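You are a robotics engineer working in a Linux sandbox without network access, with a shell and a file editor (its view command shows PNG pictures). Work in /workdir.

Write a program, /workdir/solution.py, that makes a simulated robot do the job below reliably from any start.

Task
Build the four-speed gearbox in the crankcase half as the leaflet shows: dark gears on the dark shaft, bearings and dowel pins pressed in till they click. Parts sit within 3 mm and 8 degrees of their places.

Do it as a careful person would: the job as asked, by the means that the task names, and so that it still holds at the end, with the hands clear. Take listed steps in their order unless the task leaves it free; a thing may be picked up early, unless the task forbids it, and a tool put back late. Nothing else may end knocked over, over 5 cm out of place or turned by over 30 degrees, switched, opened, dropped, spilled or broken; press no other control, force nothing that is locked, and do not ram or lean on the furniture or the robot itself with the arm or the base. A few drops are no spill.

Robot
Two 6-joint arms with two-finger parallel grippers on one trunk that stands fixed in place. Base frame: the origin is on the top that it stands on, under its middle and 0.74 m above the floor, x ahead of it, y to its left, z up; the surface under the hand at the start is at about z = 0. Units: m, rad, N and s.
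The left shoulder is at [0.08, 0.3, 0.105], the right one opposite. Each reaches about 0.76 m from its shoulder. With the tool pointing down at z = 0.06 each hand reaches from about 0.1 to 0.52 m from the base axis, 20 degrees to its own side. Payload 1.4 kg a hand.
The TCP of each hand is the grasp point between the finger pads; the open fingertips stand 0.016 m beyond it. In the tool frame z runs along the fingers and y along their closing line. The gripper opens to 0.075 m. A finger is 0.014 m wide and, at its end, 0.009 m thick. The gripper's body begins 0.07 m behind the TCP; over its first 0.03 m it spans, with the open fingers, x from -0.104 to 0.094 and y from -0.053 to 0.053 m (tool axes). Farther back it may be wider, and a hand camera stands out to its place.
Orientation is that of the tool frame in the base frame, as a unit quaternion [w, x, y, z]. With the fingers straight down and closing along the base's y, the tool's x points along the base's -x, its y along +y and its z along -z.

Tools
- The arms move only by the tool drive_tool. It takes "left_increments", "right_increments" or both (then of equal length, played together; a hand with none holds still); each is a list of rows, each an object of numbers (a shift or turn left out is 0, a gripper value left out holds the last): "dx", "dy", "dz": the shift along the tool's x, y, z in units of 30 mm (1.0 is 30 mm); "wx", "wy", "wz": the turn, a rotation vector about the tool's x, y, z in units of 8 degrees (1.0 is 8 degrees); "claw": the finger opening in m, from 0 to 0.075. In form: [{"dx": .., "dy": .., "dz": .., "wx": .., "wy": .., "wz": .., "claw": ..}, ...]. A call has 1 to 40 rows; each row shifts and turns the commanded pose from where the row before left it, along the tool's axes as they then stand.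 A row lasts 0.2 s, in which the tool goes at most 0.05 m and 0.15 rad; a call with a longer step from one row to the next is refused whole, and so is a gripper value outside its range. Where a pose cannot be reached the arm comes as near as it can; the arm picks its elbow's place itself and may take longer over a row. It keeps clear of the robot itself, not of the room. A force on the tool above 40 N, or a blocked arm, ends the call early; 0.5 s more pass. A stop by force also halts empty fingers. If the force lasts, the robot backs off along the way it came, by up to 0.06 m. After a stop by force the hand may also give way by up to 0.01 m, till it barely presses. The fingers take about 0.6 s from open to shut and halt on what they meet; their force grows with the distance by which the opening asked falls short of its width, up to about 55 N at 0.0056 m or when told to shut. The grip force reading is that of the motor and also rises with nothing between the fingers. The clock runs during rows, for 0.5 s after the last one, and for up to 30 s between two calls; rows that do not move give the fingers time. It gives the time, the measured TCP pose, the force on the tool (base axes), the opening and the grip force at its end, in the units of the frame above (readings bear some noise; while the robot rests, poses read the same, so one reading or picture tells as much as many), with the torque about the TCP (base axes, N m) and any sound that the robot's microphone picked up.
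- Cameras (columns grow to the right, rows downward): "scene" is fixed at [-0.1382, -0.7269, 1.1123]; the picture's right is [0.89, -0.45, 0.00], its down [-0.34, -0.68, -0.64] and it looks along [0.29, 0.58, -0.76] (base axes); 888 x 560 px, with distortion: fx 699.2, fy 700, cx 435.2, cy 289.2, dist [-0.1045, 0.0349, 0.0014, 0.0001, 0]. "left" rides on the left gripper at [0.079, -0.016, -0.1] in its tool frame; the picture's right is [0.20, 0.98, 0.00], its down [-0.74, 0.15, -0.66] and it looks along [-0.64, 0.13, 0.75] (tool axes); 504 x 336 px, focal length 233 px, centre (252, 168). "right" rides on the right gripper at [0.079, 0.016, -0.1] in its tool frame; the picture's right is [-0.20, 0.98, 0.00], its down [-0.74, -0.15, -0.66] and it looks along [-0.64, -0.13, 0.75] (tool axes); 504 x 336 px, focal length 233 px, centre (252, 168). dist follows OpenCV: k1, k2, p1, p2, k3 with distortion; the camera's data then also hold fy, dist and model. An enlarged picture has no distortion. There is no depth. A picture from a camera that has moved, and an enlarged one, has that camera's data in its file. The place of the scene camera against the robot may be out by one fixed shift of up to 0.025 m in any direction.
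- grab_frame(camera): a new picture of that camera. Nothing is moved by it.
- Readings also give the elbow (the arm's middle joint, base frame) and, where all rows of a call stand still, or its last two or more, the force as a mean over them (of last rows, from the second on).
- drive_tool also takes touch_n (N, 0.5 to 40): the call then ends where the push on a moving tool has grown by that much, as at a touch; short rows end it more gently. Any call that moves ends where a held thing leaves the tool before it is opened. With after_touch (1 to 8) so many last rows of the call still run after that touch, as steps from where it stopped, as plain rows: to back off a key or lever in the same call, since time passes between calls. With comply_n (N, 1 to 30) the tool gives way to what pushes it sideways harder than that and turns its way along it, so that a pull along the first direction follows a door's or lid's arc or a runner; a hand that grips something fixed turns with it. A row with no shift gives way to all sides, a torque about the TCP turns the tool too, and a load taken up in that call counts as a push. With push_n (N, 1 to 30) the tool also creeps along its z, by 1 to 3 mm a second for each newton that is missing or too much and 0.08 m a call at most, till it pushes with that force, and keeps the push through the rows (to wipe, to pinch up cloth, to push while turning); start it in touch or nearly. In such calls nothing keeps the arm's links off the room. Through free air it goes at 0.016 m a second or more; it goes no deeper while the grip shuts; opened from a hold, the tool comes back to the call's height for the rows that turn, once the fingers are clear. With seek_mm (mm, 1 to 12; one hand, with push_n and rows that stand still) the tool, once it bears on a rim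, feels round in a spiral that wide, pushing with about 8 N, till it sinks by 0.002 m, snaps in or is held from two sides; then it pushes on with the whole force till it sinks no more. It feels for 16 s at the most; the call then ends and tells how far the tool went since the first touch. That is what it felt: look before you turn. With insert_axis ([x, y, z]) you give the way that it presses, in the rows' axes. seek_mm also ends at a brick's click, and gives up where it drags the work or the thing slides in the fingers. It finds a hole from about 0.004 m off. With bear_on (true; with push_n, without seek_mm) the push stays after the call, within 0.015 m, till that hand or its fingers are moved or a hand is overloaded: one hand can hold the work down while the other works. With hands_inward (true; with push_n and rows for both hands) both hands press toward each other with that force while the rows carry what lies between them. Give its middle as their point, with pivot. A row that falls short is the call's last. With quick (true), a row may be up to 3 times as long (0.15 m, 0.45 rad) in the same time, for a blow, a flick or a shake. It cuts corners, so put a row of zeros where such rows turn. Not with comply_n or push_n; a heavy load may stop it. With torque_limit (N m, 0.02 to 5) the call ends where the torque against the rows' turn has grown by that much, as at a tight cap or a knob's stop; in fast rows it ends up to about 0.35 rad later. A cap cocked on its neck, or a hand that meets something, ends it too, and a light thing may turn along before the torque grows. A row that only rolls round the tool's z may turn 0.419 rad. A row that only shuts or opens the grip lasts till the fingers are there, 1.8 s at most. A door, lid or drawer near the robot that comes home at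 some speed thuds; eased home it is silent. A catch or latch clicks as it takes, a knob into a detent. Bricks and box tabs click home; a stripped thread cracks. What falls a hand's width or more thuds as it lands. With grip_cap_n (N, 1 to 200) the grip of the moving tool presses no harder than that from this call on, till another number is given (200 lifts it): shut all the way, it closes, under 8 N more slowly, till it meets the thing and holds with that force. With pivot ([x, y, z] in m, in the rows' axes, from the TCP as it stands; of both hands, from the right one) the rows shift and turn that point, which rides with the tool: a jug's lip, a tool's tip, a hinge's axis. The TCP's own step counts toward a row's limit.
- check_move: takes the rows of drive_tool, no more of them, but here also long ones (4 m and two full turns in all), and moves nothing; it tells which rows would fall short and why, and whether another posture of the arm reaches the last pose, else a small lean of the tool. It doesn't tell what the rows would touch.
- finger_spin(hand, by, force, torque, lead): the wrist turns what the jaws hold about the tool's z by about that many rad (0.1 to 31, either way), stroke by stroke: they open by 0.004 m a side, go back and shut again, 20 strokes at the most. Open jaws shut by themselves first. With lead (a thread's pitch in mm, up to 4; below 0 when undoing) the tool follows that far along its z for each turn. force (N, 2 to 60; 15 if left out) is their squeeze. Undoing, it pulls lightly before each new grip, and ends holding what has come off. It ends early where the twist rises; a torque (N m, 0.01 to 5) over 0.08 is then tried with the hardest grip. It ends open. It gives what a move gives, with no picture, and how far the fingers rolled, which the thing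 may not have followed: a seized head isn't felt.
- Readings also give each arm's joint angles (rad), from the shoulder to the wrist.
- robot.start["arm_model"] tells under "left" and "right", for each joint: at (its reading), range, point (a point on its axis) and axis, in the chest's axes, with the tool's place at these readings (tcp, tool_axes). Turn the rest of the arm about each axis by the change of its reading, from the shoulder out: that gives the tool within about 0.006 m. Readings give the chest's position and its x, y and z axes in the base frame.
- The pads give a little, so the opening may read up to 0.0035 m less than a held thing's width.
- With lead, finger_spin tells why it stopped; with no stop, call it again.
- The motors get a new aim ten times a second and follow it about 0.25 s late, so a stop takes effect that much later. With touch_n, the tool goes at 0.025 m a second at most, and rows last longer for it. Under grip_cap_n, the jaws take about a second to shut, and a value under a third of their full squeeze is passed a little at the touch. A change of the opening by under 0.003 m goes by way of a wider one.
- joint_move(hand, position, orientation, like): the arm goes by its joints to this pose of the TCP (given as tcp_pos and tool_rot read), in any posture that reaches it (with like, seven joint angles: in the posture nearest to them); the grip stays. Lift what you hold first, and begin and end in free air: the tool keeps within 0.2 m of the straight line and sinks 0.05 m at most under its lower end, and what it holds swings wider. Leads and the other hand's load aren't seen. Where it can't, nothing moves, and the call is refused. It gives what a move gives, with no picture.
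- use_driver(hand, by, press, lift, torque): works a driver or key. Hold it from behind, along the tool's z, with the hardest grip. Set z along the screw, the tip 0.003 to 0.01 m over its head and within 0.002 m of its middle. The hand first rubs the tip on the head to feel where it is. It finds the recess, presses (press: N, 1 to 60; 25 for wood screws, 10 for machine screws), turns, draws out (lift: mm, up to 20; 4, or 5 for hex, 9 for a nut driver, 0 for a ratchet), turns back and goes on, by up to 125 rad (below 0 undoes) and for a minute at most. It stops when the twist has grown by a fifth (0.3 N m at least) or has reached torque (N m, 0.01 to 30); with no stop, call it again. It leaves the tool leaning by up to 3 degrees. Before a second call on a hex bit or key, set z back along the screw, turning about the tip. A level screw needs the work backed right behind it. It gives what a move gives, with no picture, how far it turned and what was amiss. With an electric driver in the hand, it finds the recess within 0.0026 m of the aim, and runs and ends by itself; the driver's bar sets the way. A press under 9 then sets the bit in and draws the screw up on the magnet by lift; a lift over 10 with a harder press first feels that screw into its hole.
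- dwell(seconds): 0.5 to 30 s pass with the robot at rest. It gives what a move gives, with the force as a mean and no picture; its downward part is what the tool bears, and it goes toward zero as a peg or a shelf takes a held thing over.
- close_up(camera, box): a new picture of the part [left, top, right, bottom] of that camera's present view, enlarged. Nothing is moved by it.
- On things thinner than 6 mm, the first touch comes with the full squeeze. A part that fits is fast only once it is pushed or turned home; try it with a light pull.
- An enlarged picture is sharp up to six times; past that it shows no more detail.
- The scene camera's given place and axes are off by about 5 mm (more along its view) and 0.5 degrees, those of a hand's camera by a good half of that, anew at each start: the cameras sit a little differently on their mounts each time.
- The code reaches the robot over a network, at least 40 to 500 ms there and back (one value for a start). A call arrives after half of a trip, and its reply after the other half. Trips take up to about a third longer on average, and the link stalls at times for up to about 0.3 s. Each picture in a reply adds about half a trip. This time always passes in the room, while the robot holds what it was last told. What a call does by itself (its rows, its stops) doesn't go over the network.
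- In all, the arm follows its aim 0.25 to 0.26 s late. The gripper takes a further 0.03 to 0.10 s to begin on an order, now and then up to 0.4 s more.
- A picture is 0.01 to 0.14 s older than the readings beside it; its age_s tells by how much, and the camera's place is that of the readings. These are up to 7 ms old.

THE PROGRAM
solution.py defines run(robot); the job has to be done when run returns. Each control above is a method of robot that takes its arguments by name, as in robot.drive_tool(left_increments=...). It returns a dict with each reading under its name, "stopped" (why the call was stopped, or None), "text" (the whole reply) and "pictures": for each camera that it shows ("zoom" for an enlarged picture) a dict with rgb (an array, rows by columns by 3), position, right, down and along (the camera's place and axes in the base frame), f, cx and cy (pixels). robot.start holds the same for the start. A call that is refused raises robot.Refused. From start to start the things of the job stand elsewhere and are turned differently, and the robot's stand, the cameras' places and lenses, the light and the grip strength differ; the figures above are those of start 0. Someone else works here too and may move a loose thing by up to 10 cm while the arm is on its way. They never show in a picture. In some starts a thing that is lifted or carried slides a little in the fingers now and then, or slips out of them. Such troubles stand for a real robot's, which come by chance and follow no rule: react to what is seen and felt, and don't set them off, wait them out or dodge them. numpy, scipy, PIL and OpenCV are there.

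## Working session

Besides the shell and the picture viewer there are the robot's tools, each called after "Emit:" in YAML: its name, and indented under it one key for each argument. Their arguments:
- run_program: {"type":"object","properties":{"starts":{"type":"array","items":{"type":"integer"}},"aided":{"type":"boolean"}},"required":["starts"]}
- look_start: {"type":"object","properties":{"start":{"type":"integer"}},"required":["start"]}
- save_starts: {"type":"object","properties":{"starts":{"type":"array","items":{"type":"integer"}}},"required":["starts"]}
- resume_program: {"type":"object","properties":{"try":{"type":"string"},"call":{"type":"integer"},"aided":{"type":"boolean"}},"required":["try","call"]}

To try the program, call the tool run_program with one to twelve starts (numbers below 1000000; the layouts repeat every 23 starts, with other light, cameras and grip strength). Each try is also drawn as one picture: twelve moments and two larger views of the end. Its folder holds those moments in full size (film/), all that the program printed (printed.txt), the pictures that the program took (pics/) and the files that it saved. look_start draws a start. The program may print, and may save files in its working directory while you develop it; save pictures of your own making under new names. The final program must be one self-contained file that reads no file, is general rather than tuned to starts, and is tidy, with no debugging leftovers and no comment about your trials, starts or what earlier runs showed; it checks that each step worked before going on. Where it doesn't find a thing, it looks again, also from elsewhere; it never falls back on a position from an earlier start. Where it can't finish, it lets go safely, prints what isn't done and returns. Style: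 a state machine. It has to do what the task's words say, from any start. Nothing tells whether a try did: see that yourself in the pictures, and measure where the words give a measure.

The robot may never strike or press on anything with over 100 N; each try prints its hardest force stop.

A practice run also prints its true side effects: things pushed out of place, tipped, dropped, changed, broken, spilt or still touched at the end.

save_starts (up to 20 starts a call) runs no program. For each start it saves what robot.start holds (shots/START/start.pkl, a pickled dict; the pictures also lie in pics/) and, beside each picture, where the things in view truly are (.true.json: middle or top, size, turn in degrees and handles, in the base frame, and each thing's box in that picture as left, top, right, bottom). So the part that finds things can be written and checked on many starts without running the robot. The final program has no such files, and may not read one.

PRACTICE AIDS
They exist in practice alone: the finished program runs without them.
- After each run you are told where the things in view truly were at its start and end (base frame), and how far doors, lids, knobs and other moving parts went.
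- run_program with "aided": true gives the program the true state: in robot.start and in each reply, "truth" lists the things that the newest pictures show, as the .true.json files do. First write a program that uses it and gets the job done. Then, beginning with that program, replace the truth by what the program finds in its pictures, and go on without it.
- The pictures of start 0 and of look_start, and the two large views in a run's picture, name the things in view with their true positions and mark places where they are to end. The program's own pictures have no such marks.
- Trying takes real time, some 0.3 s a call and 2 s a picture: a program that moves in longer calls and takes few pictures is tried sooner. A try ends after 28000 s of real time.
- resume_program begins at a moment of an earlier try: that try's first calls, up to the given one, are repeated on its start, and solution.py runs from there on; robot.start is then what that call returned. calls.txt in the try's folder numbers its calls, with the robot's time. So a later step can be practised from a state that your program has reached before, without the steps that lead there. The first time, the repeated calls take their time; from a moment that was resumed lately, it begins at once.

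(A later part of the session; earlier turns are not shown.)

```bash
cd /workdir && cat src/d_parts.py src/e_arm.py
```

```text
# ---------------------------------------------------------------- the kit (sizes in mm)

def gear(teeth):
    tip = 0.75 * teeth + 1.5
    collar = [(15.2, 10)] if tip > 19 else []
    return Turned([(8.8, 14.24), (9.56, 15), (11.74, 15), (12.45, 13.9), (12.45, 10), *collar, (tip, 10), (tip, 0)],
                  teeth, face=10)


def rod(radius, top, chamfer):
    return [(0, top), (radius - chamfer, top), (radius, top - chamfer)]


def pinion(radius, hub, teeth, spigot):
    tip = 0.75 * teeth + 1.5
    return [(radius, 24), (hub, 24), (hub, 19), (tip, 19), (tip, 9), (spigot, 9), (spigot, 1)]


# Ranges of log(red / green) and log(blue / green).
TINTS = {"grey": (-0.1, 0.17, -0.3, 0.12), "orange": (0.12, 1.2, -0.9, -0.05), "red": (0.4, 2.0, -0.6, 0.15),
         "yellow": (-0.12, 0.33, -2.5, -0.4), "blue": (-1.5, -0.05, 0.15, 1.5), "bronze": (0.1, 0.9, -1.5, -0.42)}


@dataclass
class Kind:
    """A kind of part: the width and fingertip height of its grip, and the circles (radius, height) of its tint."""
    shape: Turned
    width: float
    grip: float
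    tint: str
    marks: list

    def __post_init__(self):
        self.width, self.grip = self.width * MM, self.grip * MM
        self.marks = np.vstack([circle(radius, height, np.inf)[0][::2] for radius, height in self.marks]) * MM


def gear_kind(teeth, tint):
    return Kind(gear(teeth), 1.5 * teeth - 1, 2.5, tint, [(13.9, 10)] if teeth > 20 else [(12.45, 12)])


SHANK = [(5, 35), (5, 60), (5, 85)]
KINDS = {
    "bearing": Kind(ring(7.7, 16, 9, 0.8, marks=(10.0, 13.7)), 32, 3.5, "orange", [(11.85, 9)]),
    "main shaft": Kind(Turned(rod(8.5, 96, 1.4) + pinion(8.5, 10, 14, 7.4), 14, face=19), 17, 76, "grey", SHANK),
    "counter shaft": Kind(Turned(rod(8.5, 96, 1.4) + [(8.5, 9), (7.4, 9), (7.4, 1)]), 17, 76, "grey", SHANK),
    "kick shaft": Kind(Turned(rod(7, 109, 1.3) + pinion(7, 10.4, 22, 6), 22, face=19), 14, 85, "yellow", SHANK),
    "white bright gear": gear_kind(40, "grey"),
    "red bright gear": gear_kind(34, "red"),
    "red dark gear": gear_kind(20, "red"),
    "yellow bright gear": gear_kind(30, "yellow"),
    "yellow dark gear": gear_kind(24, "yellow"),
    "blue bright gear": gear_kind(26, "blue"),
    "blue dark gear": gear_kind(28, "blue"),
    "spacer ring": Kind(ring(8.8, 13, 10, 0.8), 26, 2.5, "grey", [(10.9, 10)]),
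    "bronze bush": Kind(ring(8.8, 12, 14, 0.8), 24, 3, "bronze", [(8.8, 11), (10.4, 14), (12, 8)]),
    "shift drum": Kind(Turned(rod(6, 81, 1.1) + [(6, 69), (15, 69), (16, 68), (16, 9), (6, 9), (6, 1)]), 32, 52,
                       "grey", [(11, 69), (10, 45)]),
    "dowel pin": Kind(Turned(rod(5, 22, 1.2) + [(5, 1.2)], spacing=1.0), 10, 13, "grey", [(2, 22)]),
}
HOLDER_FOOT, HOLDER_PITCH = 6 * MM, 55 * MM
IN_HOLDER = ("main shaft", "counter shaft")


@dataclass(eq=False)
class Part:
    """A part where it was last seen, and how much speaks for it."""
    name: str
    frame: np.ndarray
    evidence: float = 0.0
    brightness: float = 0.0

    @property
    def kind(self):
        return KINDS[self.name]

    @property
    def shape(self):
        return self.kind.shape

    @property
    def place(self):
        return apply(self.frame, self.shape.middle)[:2]


class Case:
    """The crankcase half. Its frame lies on the bench under the counter shaft, with y toward the main shaft."""
    FLOOR, SEAT, RIM, WALL = 26.0, 35.0, 51.0, 4.95
    CORNERS = [(-48.95, -75.85, 27), (54.4, -79.4, 27), (79.6, -1.95, 27), (69.2, 85.6, 27), (-49, 94.1, 27)]
    HOLES = {"main": (0, 40.5, SEAT, 16.35, 20.35), "counter": (0, 0, SEAT, 16.35, 20.35),
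             "kick": (0, -47, SEAT, 6.25, 13), "drum": (48, 28.3, SEAT, 6.25, 13),
             "near pin": (-30, 90.3, RIM, 5.15, 9.5), "far pin": (50.1, -67.7, RIM, 5.15, 9.5)}
    BOARD = (14.3, 7, 81.3, 110, 19)
    middle = np.array([12, 7, 43]) * MM
    grain, teeth = 1.2 * MM, 0

    def __init__(self):
        outer, inner = rounded(self.CORNERS, 0), rounded(self.CORNERS, self.WALL)
        self.hull = Convex([(x, y, z) for x, y in outer for z in (0, self.RIM - 0.8)])
        self.window = Convex([(x, y, z) for x, y in inner for z in (0, 100)])
        self.collars = [(ring(bore, radius, 3, 0.9, spacing=2.5), np.array([x, y, top - 3]) * MM)
                        for x, y, top, bore, radius in self.HOLES.values()]
        loops = [np.c_[line, np.full(len(line), self.RIM)] * MM for line in (outer, inner)]
        points, tangents = joined([polyline(np.vstack([loop, loop[:1]]), 3 * MM) for loop in loops])
        keep = np.all([np.hypot(*(points - foot)[:, :2].T) > collar.radius for collar, foot in self.collars], 0)
        self.rim = points[keep], tangents[keep]
        self.outline = rounded(self.CORNERS, self.WALL / 2)[np.arange(35) % 7 % 3 == 0]

    def edges(self, eye):
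        curves = [self.rim]
        for collar, foot in self.collars:
            points, tangents = collar.edges(eye - foot)
            keep = points[:, 2] > 1.5 * MM
            points = points + foot
            if foot[2] < self.SEAT * MM:
                keep &= self.through_window(points, eye, 0.0)
            else:
                in_wall = (self.hull.distance(points * [1, 1, 0.5]) < 0) & (self.window.distance(points) > 0)
                keep &= ~in_wall | (np.hypot(*(points - foot)[:, :2].T) < 7 * MM)
            curves.append((points[keep], tangents[keep]))
        return joined(curves)

    def through_window(self, points, eye, margin):
        share = (self.RIM * MM - points[:, 2:]) / np.maximum(eye[2] - points[:, 2:], 1e-6)
        return self.window.distance(points + np.maximum(share, 0) * (eye - points)) < -margin

    def hides(self, points, eye, margin):
        open_to_view = self.through_window(points, eye, margin) & (points[:, 2] > (self.SEAT - 1.5) * MM)
        return self.hull.hides(points, eye, margin) & ~open_to_view

    def spot(self, hole, height):
        return pose(np.array([*self.HOLES[hole][:2], height]) * MM)


CASE = Case()


@dataclass
class Step:
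    """One part of the leaflet: the heights of its foot when home and where it first meets its hole or shaft."""
    kind: str
    hole: str
    home: float
    entry: float
    pressed: bool = False

    @property
    def threaded(self):
        return self.entry > Case.RIM

    @property
    def spot(self):
        return CASE.spot(self.hole, self.home)

    @property
    def depth(self):
        return (self.entry - self.home) * MM


def leaflet_steps():
    floor, top = Case.FLOOR, Case.FLOOR + 96
    steps = [Step("bearing", hole, floor, Case.SEAT, pressed=True) for hole in ("main", "counter")]
    steps += [Step(hole + " shaft", hole, floor, Case.SEAT) for hole in ("main", "counter")]
    steps += [Step("white bright gear", "counter", floor + 9, top), Step("kick shaft", "kick", floor, Case.SEAT)]
    for colour, height in (("red", 24), ("yellow", 39), ("blue", 54)):
        steps += [Step(colour + " dark gear", "main", floor + height, top),
                  Step(colour + " bright gear", "counter", floor + height, top)]
    for kind, height in (("spacer ring", 69), ("bronze bush", 79)):
        steps += [Step(kind, hole, floor + height, top) for hole in ("main", "counter")]
    steps.append(Step("shift drum", "drum", floor, Case.SEAT))
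    return steps + [Step("dowel pin", hole, Case.RIM - 10, Case.RIM, pressed=True) for hole in ("near pin", "far pin")]
# ---------------------------------------------------------------- the robot

DOWN = about(1, np.pi)
JOINT_LOW = np.array([-2.583, -1.535, 0.035, -1.535, 0.035, -2.059])
JOINT_HIGH = np.array([3.019, 2.059, 3.054, 1.535, 3.106, 2.059])
UPPER_ARM, FOREARM, WRIST, TOOL = 0.264, np.array([0.245, 0, 0.06]), 0.074, np.array([0.044, 0, 0.1662])
WIDEST = 0.075
TIP_BACK, TIP_FRONT, TIP = -6.5 * MM, 5.3 * MM, 16.7 * MM


def shoulder(side):
    return np.array([0.06, 0.3 * side, 0.105])


def links(side, joints):
    """The frames of the upper arm, the forearm, the wrist and the tool."""
    q = np.moveaxis(joints, -1, 0)
    upper = pose(shoulder(side)) @ about(2, -side * q[0]) @ pose([0.02, 0, 0]) @ about(1, q[1])
    fore = upper @ pose(UPPER_ARM * UP) @ about(1, q[2] - np.pi / 2)
    wrist = fore @ pose(FOREARM) @ about(1, q[3] - np.pi / 2) @ pose(-WRIST * UP)
    return upper, fore, wrist, wrist @ about(0, side * (q[4] - np.pi / 2)) @ about(2, side * q[5]) @ DOWN @ pose(TOOL)


def solve(side, frames):
    """The joint angles for these tool frames; not a number where they are out of reach."""
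    x, y, z = np.moveaxis(apply(frames, -TOOL) - shoulder(side), -1, 0)
    yaw = np.arctan2(y, x)
    hand = about(2, -yaw) @ frames @ DOWN
    pitch = np.arctan2(hand[..., 0, 2], hand[..., 2, 2])
    out, up, reach = np.hypot(x, y) - 0.02 + WRIST * np.sin(pitch), z + WRIST * np.cos(pitch), np.linalg.norm(FOREARM)
    cosine = (out ** 2 + up ** 2 - UPPER_ARM ** 2 - reach ** 2) / (2 * UPPER_ARM * reach)
    bend = np.arccos(np.where(np.abs(cosine) <= 1, cosine, np.nan))
    lift = np.arctan2(out, up) - np.arctan2(reach * np.sin(bend), UPPER_ARM + reach * cosine)
    elbow = bend + np.arctan2(FOREARM[2], FOREARM[0])
    return np.stack([-side * yaw, lift, elbow, pitch + np.pi - lift - elbow,
                     np.pi / 2 - side * np.arcsin(np.clip(hand[..., 1, 2], -1, 1)),
                     side * np.arctan2(hand[..., 1, 0], hand[..., 1, 1])], -1)


def joint_room(joints):
    """How far a posture is from the nearest joint limit or from the stretched elbow."""
    room = np.minimum(joints - JOINT_LOW, JOINT_HIGH - joints).min(-1)
    return np.nan_to_num(np.minimum(room, 0.5 * (joints[..., 2] - 0.45)), nan=-1.0)


class Fingers:
    """The two fingers as the hand camera sees them, in the tool frame."""
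    SECTIONS = [(15.3, -5.5, 3.3), (-12, -31, 8), (-45, -75, 22), (-61, -95, 25)]
    middle = np.zeros(3)
    grain, teeth = 0.5 * MM, 0

    def __init__(self, opening):
        self.half = opening / 2 / MM
        self.pieces = [Convex([(x, side * (self.half + y), z) for z, back, thick in pair
                               for x in (back, 5) for y in (0, thick)])
                       for side in (-1, 1) for pair in zip(self.SECTIONS, self.SECTIONS[1:])]

    def edges(self, eye):
        curves = []
        for side in (-1, 1):
            lines = [[(4.7, 3.3, 13.8), (4.7, 8.0, -12), (4.7, 22.1, -45.2)], [(5, 1, 15.3), (5, 2.4, 15.3)]]
            if side * eye[1] < (self.half - 2) * MM:
                lines += [[(3.5, 0, 14.5), (-4.5, 0, 14.5)], [(-9.9, 0, 11.8), (-42, 1.4, -25.2)]]
            if abs(eye[1] - side * self.half * MM) > 2 * MM:
                lines.append([(4.7, 0, 13.8), (4.7, 2.3, -35.2)])
            curves += [polyline((np.array(line) + [0, self.half, 0]) * [MM, side * MM, MM], 1.2 * MM) for line in lines]
        return joined(curves)

    def hides(self, points, eye, margin):
        return np.any([piece.hides(points, eye, margin) for piece in self.pieces], 0)


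class Calibration:
    """Learns from things seen with the hand camera how far the arm truly is from its readings.

    Its values are the joints' offsets and gains, the wrist's sag, the stand's pose and a local rest at the tool."""
    REST = np.array([0, 0.4, 1.3, 1.4, np.pi / 2, 0])
    LOCAL = np.r_[[1.0 * MM] * 3, [0.3 * DEG] * 3]
    SPREAD = np.r_[np.array([0.6, 0.5, 0.5, 2.5, 1.8, 2.5] + [0.5] * 6 + [1.0]) * DEG,
                   np.array([18, 18, 4]) * MM, np.array([0.4, 0.7, 0.4]) * DEG, LOCAL]

    def __init__(self, side):
        self.side, self.values, self.covariance = side, np.zeros(len(self.SPREAD)), np.diag(self.SPREAD ** 2)
        self.learnt_at = None

    def offsets(self, joints, values):
        offsets = values[:6] + values[6:12] * np.sin(joints - self.REST)
        offsets[..., 3] += values[12] * np.sin(joints[..., 1:4].sum(-1))
        return offsets

    def stand(self, values):
        return nudged(pose(shoulder(self.side)), values[13:19]) @ pose(-shoulder(self.side))

    def tool(self, joints, values=None):
        values = self.values if values is None else values
        return nudged(self.stand(values) @ links(self.side, joints + self.offsets(joints, values))[-1], values[19:])

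    def joints(self, frames):
        local = nudged(np.eye(4), self.values[19:])
        true = solve(self.side, inverse(self.stand(self.values)) @ frames @ inverse(local))
        return true - self.offsets(true - self.offsets(true, self.values), self.values)

    def learn(self, joints, seen, expected, noise):
        """A Kalman update: the thing with this pose in the tool frame stands at expected."""
        def miss(values):
            return twist_between(expected, self.tool(joints, values) @ seen)
        if self.learnt_at is not None:
            kept = np.r_[np.ones(19), np.full(6, 0.95 * np.exp(-np.linalg.norm(joints - self.learnt_at) / 0.25))]
            self.values = self.values * kept
            self.covariance = self.covariance * np.outer(kept, kept) + np.diag((1 - kept ** 2) * self.SPREAD ** 2)
        values = self.values
        for _ in range(2):
            slope = np.stack([(miss(values + 1e-6 * step) - miss(values)) / 1e-6 for step in np.eye(len(values))], 1)
            surprise = miss(values) + slope @ (self.values - values)
            total = slope @ self.covariance @ slope.T + noise
            excess = max(0.0, surprise @ np.linalg.solve(total, surprise) / 12 - 1)
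            covariance = self.covariance + np.diag(np.r_[np.zeros(19), excess * self.LOCAL ** 2])
            gain = covariance @ slope.T @ np.linalg.inv(slope @ covariance @ slope.T + noise)
            values = self.values - gain @ surprise
        self.values, self.covariance, self.learnt_at = values, covariance - gain @ slope @ covariance, joints


class Interrupted(Exception):
    """A move ended early."""


class Arm:
    """One arm with its gripper and camera. Frames are in the bench frame, as calibrated so far.

    A joint moves only once its aim leads it by more than a dead band, whose middle and width are learnt on the way."""
    STIFFNESS = np.array([80, 80, 80, 40, 15, 15.0])
    LEVERS = np.array([0.4, 0.35, 0.35, 0.24, 0.17, 0.05])
    SHOULDER, FINE = 1, [1, 3, 4]

    def __init__(self, robot, name):
        self.robot, self.name, self.side = robot, name, 1 if name == "left" else -1
        self.calibration = Calibration(self.side)
        self.clicked = False
        self.note(robot.start)
        self.commanded = links(self.side, self.joints)[-1]
        self.sag, self.band = np.array([0, -4, -3, 0, 0, 0]) * 1e-3, np.array([5, 19, 15, 14, 11, 10]) * 1e-3
        self.lens = View(robot.start["pictures"][name])
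        self.stated_mount = inverse(self.commanded) @ self.lens.pose
        self.mount = self.stated_mount

    def note(self, reply):
        w, x, y, z = reply[self.name + "_tool_rot"]
        self.joints = solve(self.side, pose(reply[self.name + "_tcp_pos"], Rotation.from_quat([x, y, z, w]).as_matrix()))
        self.opening = reply[self.name + "_gripper_width"]
        self.force = np.array(reply.get(self.name + "_mean force") or reply[self.name + "_wrist_force"])
        self.clicked = self.clicked or "snap" in str(reply.get("heard")) or "click" in str(reply.get("heard"))

    @property
    def tool(self):
        return self.calibration.tool(self.joints)

    @property
    def aim(self):
        return solve(self.side, self.commanded)

    @property
    def foot(self):
        return self.calibration.stand(self.calibration.values) @ pose(shoulder(self.side))

    def joints_for(self, frames):
        return self.calibration.joints(frames)

    def slopes(self, point):
        """How a point of the tool moves with each joint."""
        places = apply(self.calibration.tool(self.joints + 1e-6 * np.vstack([np.zeros(6), np.eye(6)])), point)
        return (places[1:] - places[0]) / 1e-6

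    def send(self, rows):
        reply = self.robot.drive_tool(**{self.name + "_increments": rows})
        self.note(reply)
        if reply["stopped"]:
            self.commanded = links(self.side, self.joints)[-1]
            raise Interrupted(reply["stopped"])

    def command(self, aims, opening=None, rest=1):
        """Takes the commanded pose through these joint postures, in steps as fine as the robot takes them."""
        rows, commanded = [], self.commanded
        for end in links(self.side, np.array(aims))[-1]:
            twist = twist_between(commanded, end)
            count = int(max(np.linalg.norm(twist[:3]) / 0.049, np.linalg.norm(twist[3:]) / 0.148)) + 1
            for station in between(commanded, end, np.arange(1, count + 1) / count):
                step = twist_between(commanded, station).round(4)
                commanded = nudged(commanded, step)
                step = step / np.repeat([0.03, 8 * DEG], 3)
                rows.append((dict(zip(("dx", "dy", "dz", "wx", "wy", "wz"), map(float, step))), commanded))
        rows += [({}, commanded) for _ in range(rest)]
        if opening is not None:
            rows[0][0]["claw"] = float(min(opening, WIDEST))
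        for first in range(0, len(rows), 40):
            batch, before = rows[first:first + 40], self.commanded
            self.commanded = batch[-1][1]
            try:
                self.send([row for row, _ in batch])
            except self.robot.Refused as refusal:
                self.commanded = before
                raise Interrupted(str(refusal)) from refusal

    def follow(self, path, opening=None, rest=1, free=True, leading=None):
        """Drives through postures, leading each joint by its dead band; free tells that nothing is touched."""
        start = last = self.joints
        if leading is None:
            leading = np.clip((self.aim - start - self.sag) / self.band, -1, 1)
        aims, turn = [], start
        for joints in path:
            turn = np.where((joints - last) * (last - turn) < 0, last, turn)
            leading = np.clip(leading + (joints - last) * self.LEVERS / (0.3 * MM), -1, 1)
            aims.append(joints + self.sag + self.band * leading)
            last = joints
        self.command(aims, opening, rest)
        if free:
            moved = (np.abs(leading) == 1) & ((self.joints - turn) * leading > 0.004)
            surprise = np.clip(last - self.joints, -0.008, 0.008) * moved
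            self.sag, self.band = self.sag + 0.3 * surprise, self.band + 0.1 * surprise * leading

    def line(self, goal, stride=0.01, **options):
        """Moves the tool straight to a frame."""
        twist = twist_between(self.tool, goal)
        count = int(max(np.linalg.norm(twist[:3]), 0.2 * np.linalg.norm(twist[3:])) / stride) + 1
        path = self.joints_for(between(self.tool, goal, np.arange(1, count + 1) / count))
        if joint_room(path[-1]) < -0.1 or np.isnan(path).any():
            raise Interrupted("out of reach")
        self.follow(np.clip(path, JOINT_LOW + 0.02, JOINT_HIGH - 0.02), **options)

    def nudge(self, change, rows=1, free=True):
        """Turns some joints, while friction holds the others still."""
        self.follow(self.joints + np.outer(np.arange(1, rows + 1) / rows, change), free=free, leading=np.sign(change))

    def fine_change(self, point, target):
        """The turns of shoulder and wrist that bring a point of the tool to a target, and how far each moves it."""
        slopes, change = self.slopes(point), np.zeros(6)
        change[self.FINE] = np.linalg.solve(slopes[self.FINE].T, target - apply(self.tool, point))
        return change, np.abs(change) * np.linalg.norm(slopes, axis=1)

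    def centre(self, point, target, height, tolerance, tries=7):
        """Brings a point of the tool to a height over a target, so that the shoulder alone would take it there."""
        for _ in range(tries):
            change, ways = self.fine_change(point, target)
            lift = self.slopes(point)[self.SHOULDER, 2]
            change[self.SHOULDER] += height / lift
            ways[self.SHOULDER] = abs(change[self.SHOULDER] * lift)
            amiss = ways > np.where(np.arange(6) == self.SHOULDER, tolerance[1], tolerance[0])
            if not amiss.any():
                return True
            self.nudge(change * amiss)
        return False

    def lower(self, point, height, free=False):
        """Takes a point of the tool down or up to a height with the shoulder alone, which keeps it over its place."""
        way = height - apply(self.tool, point)[2]
        change = np.eye(6)[self.SHOULDER] * way / self.slopes(point)[self.SHOULDER, 2]
        self.nudge(change, int(abs(way) / (2.5 * MM)) + 1, free)

    def bear(self, newtons):
        """Stretches the soft joints so that the fingertips press straight down with this force."""
        change = self.slopes(TIP * UP) @ (self.force - newtons * UP) / self.STIFFNESS
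        self.command(self.aim + np.outer([0.33, 0.67, 1], change))

    def ease(self):
        """Takes back what the arm presses with."""
        for _ in range(3):
            self.command([self.joints + self.sag], rest=0)
            if np.linalg.norm(self.force) < 6:
                break

    def press(self):
        """Presses down ever harder till something clicks; tells whether it did."""
        for newtons in (10, 17, 23, 28, 33):
            if not self.clicked:
                self.bear(newtons)
        self.ease()
        return self.clicked

    def grip(self, opening):
        self.send([{"claw": float(min(opening, WIDEST))}])

    def look(self, points=None):
        """A picture from the hand camera, enlarged round these points if they are given."""
        self.lens.pose = self.tool @ self.mount
        view = take_picture(self.robot, self.name, self.lens, points)
        self.joints = solve(self.side, view.pose @ inverse(self.stated_mount))
        view.pose, view.blockers = self.tool @ self.mount, [(Fingers(self.opening), self.tool)]
        return view

    def find_fingers(self):
        """Measures where the camera truly sits from the outline of the fingers."""
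        for view in (self.lens, self.look()):
            view.pose, view.blockers = self.mount, []
            fit = locate(view, Fingers(self.opening), np.eye(4), [4 * MM] * 3 + [0.3 * DEG] * 3, 8 * MM)
            if fit.quality > 0.55:
                self.mount = inverse(fit.frame) @ self.mount
                return

    def learn(self, views, fit, expected, doubt):
        """Improves the calibration by a fit of a thing known to stand at expected; the views and fit move along."""
        before = self.tool
        noise = np.linalg.inv(fit.information + np.diag([1e3] * 3 + [1.0] * 3)) + np.diag(np.square(doubt))
        self.calibration.learn(self.joints, inverse(before) @ fit.frame, expected, noise)
        change = self.tool @ inverse(before)
        fit.frame = change @ fit.frame
        for view in views:
            view.pose = change @ view.pose
            view.blockers = [(Fingers(self.opening), self.tool)]


def take_picture(robot, camera, whole, points):
    """The camera's picture, enlarged as far as these points allow; whole is a full view from the same place."""
    if points is not None:
        pixels = np.clip(whole.project(np.asarray(points)), 0, whole.size)
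        low, high = pixels.min(0), pixels.max(0)
        share = max(((high - low) / whole.size).max(), 1 / 6)
        if share < 0.9:
            corner = np.clip((low + high - share * whole.size) / 2, 0, (1 - share) * whole.size)
            box = [int(round(value)) for value in (*corner, *(corner + share * whole.size))]
            return View(robot.close_up(camera=camera, box=box)["pictures"]["zoom"])
    return View(robot.grab_frame(camera=camera)["pictures"][camera])
```

```bash
cd /workdir && cat src/f_planner.py src/g_search.py
```

```text
# ---------------------------------------------------------------- room to move

def column(frame, top, radius=0.0, half=(0.0, 0.0), slope=0.0):
    """An obstacle that rises from the bench: a rounded box in plan, whose top may slope along its x."""
    return [*frame[:2, 3], np.arctan2(frame[1, 0], frame[0, 0]), *half, radius, top, slope]


def gaps(columns, balls):
    """How far each ball (x, y, z, radius) is beside and above each column."""
    x, y, yaw, half_u, half_v, radius, top, slope = columns.T.astype(np.float32)
    balls = balls.astype(np.float32)[..., None]
    dx, dy = balls[..., 0, :] - x, balls[..., 1, :] - y
    u, v = dx * np.cos(yaw) + dy * np.sin(yaw), dy * np.cos(yaw) - dx * np.sin(yaw)
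    beside = np.hypot(np.maximum(np.abs(u) - half_u, 0), np.maximum(np.abs(v) - half_v, 0)) - radius
    above = balls[..., 2, :] - top - slope * np.clip(u, -half_u, half_u)
    return beside - balls[..., 3, :], above - balls[..., 3, :]


def clearances(columns, beside, above):
    """The distance from each column to the nearest ball."""
    above = above / np.hypot(1, columns[:, 7]).astype(np.float32)
    return np.where(above > 0, np.hypot(np.maximum(beside, 0), above), np.maximum(beside, above)).min(-2)


def hand_balls(side, opening):
    """Balls that cover the fingers, the gripper's body and its camera, in the tool frame."""
    half, balls = opening / 2 / MM, []
    heights, backs, thicknesses = np.array(Fingers.SECTIONS[::-1]).T
    for z in (TIP / MM, 9, 2, -5, -12, -20, -28, -36, -45, -53):
        back, thick = np.interp(z, heights, backs) - 1, max(np.interp(z, heights, thicknesses), 7)
        balls += [(x, sign * (half + y), z, 0) for x in np.linspace(back, 5, int((5 - back) / 11) + 2)
                  for y in (0, thick) for sign in (-1, 1)]
    wide = max(49, half + 21)
    balls += [(x, y, -66, 5) for x in np.linspace(-99, 5, 11) for y in np.linspace(-wide, wide, 11)]
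    balls += [(x, y, -85, 10) for x in (-94, -47, 0) for y in (-43, 0, 43)]
    balls += [(-44, 0, z, 32) for z in (-110, -140)] + [(-44, 0, -175, 45), (79, -16 * side, -111, 17)]
    balls += [(x, -x * side / 5, -117, 6) for x in (0, 15, 30, 45, 58)]
    return np.array(balls) * MM


def part_balls(shape, frame):
    balls = []
    for radius, low, high in shape.drums:
        if high - low > 3 * radius:
            balls += [(0, 0, z, radius) for z in np.linspace(low + radius, high - radius, 6)]
        else:
            balls += [(*point, 0) for z in (low, high) for point in circle(radius, z, np.inf)[0]]
    return moved_balls(frame, np.array(balls))


def moved_balls(frames, balls):
    centres = apply(frames, balls[:, :3])
    return np.concatenate([centres, np.broadcast_to(balls[:, 3:], centres[..., :1].shape)], -1)


class Bench:
    """What is known to be on the bench."""
    CARD_WIDTH, CARD_DEPTH, CARD_HEIGHT = 0.43, 0.19, 0.27

    def __init__(self, arms):
        self.arms, self.case, self.card, self.holder = arms, None, None, None
        self.loose, self.built = [], []

    def columns(self, without=None):
        columns = [column(np.eye(4), 0, 5.0), column(np.eye(4), 1.0, 0.06)]
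        for arm in self.arms:
            columns += [column(arm.foot, 0.15, 0.045), column(arm.foot, 0.004, half=(0.036, 0.1))]
        if self.case is None:
            return np.array(columns)
        x, y, half_x, half_y, top = np.array(Case.BOARD) * MM
        columns.append(column(self.case @ pose([x, y, 0]), top, half=(half_x, half_y)))
        for start, end in zip(CASE.outline * MM, np.roll(CASE.outline, 1, 0) * MM):
            wall = self.case @ pose([*(start + end) / 2, 0]) @ about(2, np.arctan2(*(end - start)[::-1]))
            columns.append(column(wall, Case.RIM * MM, 3 * MM, (np.linalg.norm(end - start) / 2, 0)))
        for hole, (_, _, top, _, radius) in Case.HOLES.items():
            columns.append(column(self.case @ CASE.spot(hole, 0), top * MM, radius * MM))
        half = np.array([self.CARD_DEPTH, self.CARD_WIDTH]) / 2
        columns.append(column(self.card @ pose([half[0], 0, 0]), self.CARD_HEIGHT / 2, 3 * MM, half,
                              self.CARD_HEIGHT / self.CARD_DEPTH))
        columns.append(column(self.card @ pose([self.CARD_DEPTH + 0.2, 0, 0]), 2.0, half=(0.2, 2.0)))
        if self.holder is not None:
            columns.append(column(self.holder, 0.015, 2 * MM, (0.11, 0.045)))
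        for part in self.loose + self.built:
            if part is not without:
                for radius, low, high in part.shape.drums:
                    ends = apply(part.frame, [low * UP, high * UP])
                    run = ends[1] - ends[0]
                    columns.append(column(pose(ends.mean(0)) @ about(2, np.arctan2(run[1], run[0])),
                                          ends[:, 2].max() + radius * np.sin(lean(part.frame)), radius,
                                          (np.hypot(*run[:2]) / 2, 0)))
        return np.array(columns)

    def fixed_blockers(self):
        card = Convex([(x / MM, y / MM, z / MM) for y in (-0.19, 0.19) for x, z in (
            (0.01, 0), (self.CARD_DEPTH, 0), (self.CARD_DEPTH, self.CARD_HEIGHT))])
        return [(CASE, self.case), (card, self.card)] + [(part.shape, part.frame) for part in self.built]

    def blockers(self, without=None):
        return [(CASE, self.case)] + [(part.shape, part.frame) for part in self.loose + self.built if part is not without]


def near(columns, points, distance):
    beside, _ = gaps(columns, np.c_[points, np.zeros(len(points))])
    return columns[beside.min(0) < distance]


TILTS = np.array([-15, -10, -5, 0, 5, 10, 15, 20, 25, 30, 34, 38, 42]) * DEG
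SPINS = np.arange(-180, 180, 12) * DEG
PICK_PLAY, RELEASE_PLAY, MARGIN = 7 * MM, 4 * MM, 2.2 * MM


def standing_holds(kind):
    """The poses in the tool frame of a part that is gripped standing, with the tool tilted by each of TILTS."""
    holds = []
    for tilt in TILTS:
        across = (-0.5 + 6 * np.sin(tilt)) * MM
        corner = max((TIP_BACK - across) * np.sin(tilt), (TIP_FRONT - across) * np.sin(tilt))
        holds.append(inverse(pose((kind.grip + corner) * UP) @ about(1, -tilt) @ DOWN @ pose([-across, 0, -TIP])))
    return np.array(holds)


def pressing_holds(kind):
    """The same for a part that the lowest edge of the fingertips touches in the middle of its top."""
    edges = np.interp(TILTS, [-4 * DEG, 4 * DEG], [TIP_BACK, TIP_FRONT])
    return np.array([inverse(pose(kind.shape.height * UP) @ about(1, -tilt) @ DOWN @ pose([-edge, 0, -TIP]))
                     for tilt, edge in zip(TILTS, edges)])


@dataclass
class Rating:
    """For each hold and each of SPINS: the cost of bringing the part there, and how far above it the hand must stop."""
    cost: np.ndarray
    short: np.ndarray


def rate(arm, bench, goal, holds, opening, rise, sights, without=None, allowed=0.0):
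    """Rates the ways of holding a part at goal; the hand must be free to rise, and should see the sights."""
    frames = goal @ about(2, SPINS) @ inverse(holds)[:, None]
    joints = arm.joints_for(frames)
    room = np.minimum(joint_room(joints), joint_room(arm.joints_for(raised(frames, rise))))
    cost, short = np.full(room.shape, np.inf), np.zeros(room.shape)
    columns = near(bench.columns(without), goal[None, :3, 3], 0.17)
    balls, blockers = hand_balls(arm.side, opening), bench.blockers(without)
    blockers = [(shape, inverse(frame)) for shape, frame in blockers if np.linalg.norm(frame[:2, 3] - goal[:2, 3]) < 0.15]
    for index in zip(*np.nonzero(room > 0.03)):
        beside, above = gaps(columns, moved_balls(frames[index], balls))
        short[index] = max(0.0, np.where(beside < MARGIN, MARGIN - above, 0).max())
        if short[index] > allowed:
            continue
        crowding = np.exp(-clearances(columns, beside, above + short[index]) / (6 * MM)).sum()
        eye = apply(raised(frames[index], rise) @ arm.mount, np.zeros(3))
        hidden = np.any([shape.hides(apply(back, sights), apply(back, eye), -MM) for shape, back in blockers]
                        + [np.zeros(len(sights), bool)], 0).mean()
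        twisted = (joints[index][5] / 2.5) ** 2 + (joints[index][4] - np.pi / 2) ** 2
        cost[index] = 3 * crowding + short[index] / (8 * MM) + 2 * hidden + twisted + 2 * np.exp(-room[index] / 0.06)
    return Rating(cost, short)


def aloft(arm, frame, height, radius):
    """The joints for a frame brought up to a height and in to a radius, pitched outward as far as that needs."""
    outward = (frame[:3, 3] - shoulder(arm.side)) * [1, 1, 0]
    place = frame[:3, 3] - unit(outward) * max(np.linalg.norm(outward) - radius, 0) + max(height - frame[2, 3], 0) * UP
    frames = np.array([pose(place, rotation(np.cross(unit(outward), UP) * pitch) @ frame[:3, :3])
                       for pitch in np.arange(0, 80, 4) * DEG])
    joints = arm.joints_for(frames)
    return joints[np.argmax(np.minimum(joint_room(joints), 0.04))]


def paced(arm, corners):
    """Postures along a chain of corners, one for each row, starting and ending slowly."""
    fine = np.vstack([np.linspace(start, end, 30) for start, end in zip(corners, corners[1:])])
    frames = links(arm.side, fine)[-1]
    shifts = np.linalg.norm(np.diff(frames[:, :3, 3], axis=0), axis=1)
    turns = np.linalg.norm(np.diff(frames[:, :3, :3], axis=0), axis=(1, 2)) / np.sqrt(2)
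    rows = np.r_[0, np.cumsum(np.maximum(shifts / 0.036, turns / 0.115) + 1e-9)]
    count = int(rows[-1]) + 3
    pace = np.minimum(np.minimum(np.arange(count), np.arange(count)[::-1]) + 1, 3.0)
    stations = np.cumsum(pace) / pace.sum() * rows[-1]
    return np.stack([np.interp(stations, rows, angles) for angles in fine.T], 1)


def route(arm, bench, goal, balls):
    """A path to the goal posture that goes up, across above all loose things and down again."""
    start, end, columns = arm.tool, arm.calibration.tool(goal), bench.columns()
    hang = max(frame[2, 3] - apply(frame, balls[:, :3])[:, 2].min() for frame in (start, end))
    short_hop = bool(np.linalg.norm(start[:2, 3] - end[:2, 3]) < 0.05)
    best, best_slack = None, -np.inf
    for height in [0.0] * short_hop + [0.135 + hang, 0.165 + hang, 0.2 + hang]:
        for radius in (1.0, 0.33):
            corners = [arm.joints, aloft(arm, start, height, 1.0), aloft(arm, start, height, radius),
                       aloft(arm, end, height, radius), aloft(arm, end, height, 1.0), goal]
            if np.isnan(corners).any():
                continue
            path = paced(arm, corners)
            stations = np.vstack([arm.joints, (np.vstack([arm.joints, path[:-1]]) + path) / 2, path])
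            frames = arm.calibration.tool(stations)
            nearby = near(columns, frames[:, :3, 3], 0.17)
            clear = np.array([clearances(nearby, *gaps(nearby, moved_balls(frame, balls))).min() for frame in frames])
            wanted = np.minimum.reduce([np.full(len(clear), 0.025)] + [
                clear[index] - 3 * MM + 0.15 * np.linalg.norm(frames[:, :3, 3] - frames[index, :3, 3], axis=1)
                for index in (0, -1)])
            slack = (clear - wanted).min()
            if slack >= 0:
                return path
            if slack > best_slack:
                best, best_slack = path, slack
    if best is None:
        raise Interrupted("no way there")
    return best


def vantage(arm, point, height):
    """A posture from which the hand camera overlooks the bench round a point."""
    outward = (point - shoulder(arm.side)) * [1, 1, 0]
    place = shoulder(arm.side) * [1, 1, 0] + unit(outward) * np.clip(np.linalg.norm(outward) - 0.13, 0.15, 0.4)
    return aloft(arm, pose(place) @ about(2, np.arctan2(outward[1], outward[0])) @ DOWN, height, 1.0)
# ---------------------------------------------------------------- finding parts

GRID = 4 * MM
LEAST_EVIDENCE = {name: 12 if name == "dowel pin" else 35 for name in KINDS}
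ON_BENCH = np.array([3 * MM, 3 * MM, 4 * MM, 0.6 * DEG, 0.6 * DEG, 1])


def tint_scores(view, kind, feet):
    """For parts standing at these places: is the kind's tint at its marks, and not beside its outline?"""
    away = unit((feet - view.eye) * [1, 1, 0])[:, None]
    aside = np.cross(away, UP)
    shape, tall = kind.shape, kind.shape.height > 30 * MM
    beside = [(side * (radius + 5 * MM), 0, height) for radius, low, high in (shape.drums[:3] if tall else shape.drums[-1:])
              for height in np.arange(high - 2 * MM, low, -25 * MM) for side in (-1, 1)]
    beside += [(0, (shape.drums[0][0] if tall else shape.radius) + 6 * MM, shape.height), (0, -shape.radius - 6 * MM, 0)]
    beside = np.array(beside)
    outside = feet[:, None] + beside[:, :1] * aside + beside[:, 1:2] * away + beside[:, 2:] * UP
    inside = view.tinted(feet[:, None] + kind.marks, TINTS[kind.tint]).mean(1)
    return inside * (1 - view.tinted(outside, TINTS[kind.tint]).mean(1))


def weigh(view, name, fit):
    """The evidence that a fit gives for a kind of part: outline explained, given that the tint agrees."""
    kind = KINDS[name]
    whole = len(kind.shape.edges(apply(inverse(fit.frame), view.eye))[0])
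    marks = apply(fit.frame, kind.marks)
    marks = marks[view.sees(marks)]
    if fit.count < 0.55 * whole or not len(marks) or view.tinted(marks[None], TINTS[kind.tint]).mean() < 0.25:
        return 0.0
    return max(fit.quality - 0.45, 0) * fit.count * kind.shape.spacing / MM


def brightness(view, kind, frame):
    return float(np.median(sample(view.rgb, view.project(apply(frame, kind.marks))[None])))


def detect(view, region, names):
    """The standing parts of these kinds that a view shows within a region (a grid of places on the bench)."""
    parts = []
    shown = view.contains(view.project(region + 0.02 * UP), -10)
    for name in names:
        kind = KINDS[name]
        feet = region + (HOLDER_FOOT if name in IN_HOLDER else 0) * UP
        scores = np.zeros(region.shape[:2], np.float32)
        if shown.any():
            scores[shown] = np.concatenate([tint_scores(view, kind, chunk) for chunk in np.array_split(feet[shown], 4)])
        scores = 0.5 * scores + 0.5 * cv2.blur(scores, (3, 3))
        peaks = (scores >= cv2.dilate(scores, np.ones((7, 7)))) & (scores > 0.2)
        feet = feet[peaks][np.argsort(-scores[peaks])]
        for foot in feet[view.sees(feet + kind.shape.height * 0.8 * UP)][:8]:
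            fit = locate(view, kind.shape, pose(foot), ON_BENCH, 8 * MM, 2, level=True)
            frame = pose(view.on_plane(view.project(fit.frame[:3, 3]), foot[2]), upright(fit.frame)[:3, :3])
            parts.append(Part(name, frame, weigh(view, name, fit), brightness(view, kind, fit.frame)))
    return [part for part in parts if part.evidence > 0]


def distinct(parts):
    """Of parts that claim the same place, the one with the most evidence."""
    kept = []
    for part in sorted(parts, key=lambda part: -part.evidence):
        if all(np.linalg.norm(part.place - other.place) > part.shape.radius + other.shape.radius for other in kept):
            kept.append(part)
    return kept


def paired(shafts):
    """The two shafts that stand side by side in their holder, the darker one as the main shaft."""
    pairs = [(a, b) for a in shafts for b in shafts
             if a.brightness < b.brightness and abs(np.linalg.norm(a.place - b.place) - HOLDER_PITCH) < 7 * MM]
    pair = max(pairs, key=lambda pair: pair[0].evidence * pair[1].evidence, default=())
    return [Part(name, shaft.frame, shaft.evidence, shaft.brightness) for name, shaft in zip(IN_HOLDER, pair)]


def grid(low, high):
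    """Places on the bench between two corners."""
    return np.stack(np.meshgrid(np.arange(low[0], high[0], GRID), np.arange(low[1], high[1], GRID), [0.0]), -1)[:, :, 0]


def box(frame, radius, height):
    return apply(frame, [(x, y, z) for x in (-radius, radius) for y in (-radius, radius) for z in (0, height)])


def beam(start, end, radius):
    length = np.linalg.norm(end - start) / MM
    return Turned([(0, length), (radius, length), (radius, 0)], spacing=1e3), pose(start, swing(UP, unit(end - start)))


class Lookout:
    """The scene camera. The bench frame is its frame, levelled by the case."""
    CASE_SPREAD = [0.02, 0.02, 0.02, 1 * DEG, 1 * DEG, 0.1]

    def __init__(self, robot, arms, bench):
        self.robot, self.arms, self.bench = robot, arms, bench
        self.whole = View(robot.start["pictures"]["scene"])

    def look(self, points=None):
        view = take_picture(self.robot, "scene", self.whole, points)
        view.pose = self.whole.pose
        view.blockers = [beam(np.zeros(3), UP, 30)]
        for arm in self.arms:
            frames = links(arm.side, arm.joints)
            chain = [shoulder(arm.side) * [1, 1, 0]] + [frame[:3, 3] for frame in frames]
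            view.blockers += [beam(start, end, 48) for start, end in zip(chain, chain[1:])]
        return view

    def find_case(self):
        """Finds the case and levels the camera by it; tells whether it was seen."""
        view = self.look()
        anchors = [pose([x, y, 0]) @ about(2, yaw * DEG) for x in (0.28, 0.44) for y in np.arange(-0.56, 0.5, 0.16)
                   for yaw in range(-24, 25, 6)]
        anchors = [frame for frame in anchors if view.contains(view.project(frame[:3, 3]))]
        hits = sorted((hit for frame in anchors for hit in slide(view, CASE, frame, 0.09, 2, level=True)),
                      key=lambda hit: -hit[0])
        fits = [refine([view], CASE, frame, self.CASE_SPREAD, 2) for _, frame in hits[:10]]
        if not fits:
            return False
        frame = max(fits, key=lambda fit: (fit.quality - 0.45) * fit.count).frame
        fit = refine([self.look(box(frame @ pose(CASE.middle), 0.1, 0))], CASE, frame, self.CASE_SPREAD, 6)
        if fit.quality < 0.55 or fit.count < 300:
            return False
        self.bench.case = upright(raised(fit.frame, -fit.frame[2, 3]))
        self.whole.pose = self.bench.case @ inverse(fit.frame) @ self.whole.pose
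        return True

    def find_card(self):
        """Finds the foot of the leaflet's card: the first long edge on the bench behind the case."""
        behind, beside = np.arange(0.115, 0.27, 2 * MM), np.arange(-0.34, 0.34, 5 * MM)
        places = np.stack(np.meshgrid(behind, beside, [0.0], indexing="ij"), -1)[:, :, 0] + self.bench.case[:3, 3]
        view = self.look()
        colours = np.log(sample(view.rgb, view.project(places)) + 12)
        steps = np.linalg.norm(colours[4:] - colours[:-4], axis=-1)
        strength = np.median(steps[:, np.abs(beside) < 0.19], axis=1)
        row = np.argmax(strength > 0.5 * strength.max())
        row += np.argmax(strength[row:row + 5])
        along = np.where(view.sees(places[row + 2]), np.minimum(steps[row], strength[row]), 0.6 * strength[row])
        middle = np.argmax(np.convolve(along, np.ones(int(0.39 / (5 * MM))), "same") * (np.abs(beside) < 0.08))
        self.bench.card = pose(places[row + 2, middle])

    def tiles(self):
        """Enlarged views that cover the bench round the case, each with its middle."""
        for middle in (np.array([x, self.bench.case[1, 3] + y, 0]) for x in (0.22, 0.52) for y in (-0.32, 0, 0.32)):
            if self.whole.contains(self.whole.project(box(pose(middle), 0.1, 0))).any():
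                view = self.look(box(pose(middle), 0.165, 0.03))
                view.blockers += self.bench.fixed_blockers()
                yield view, middle
```

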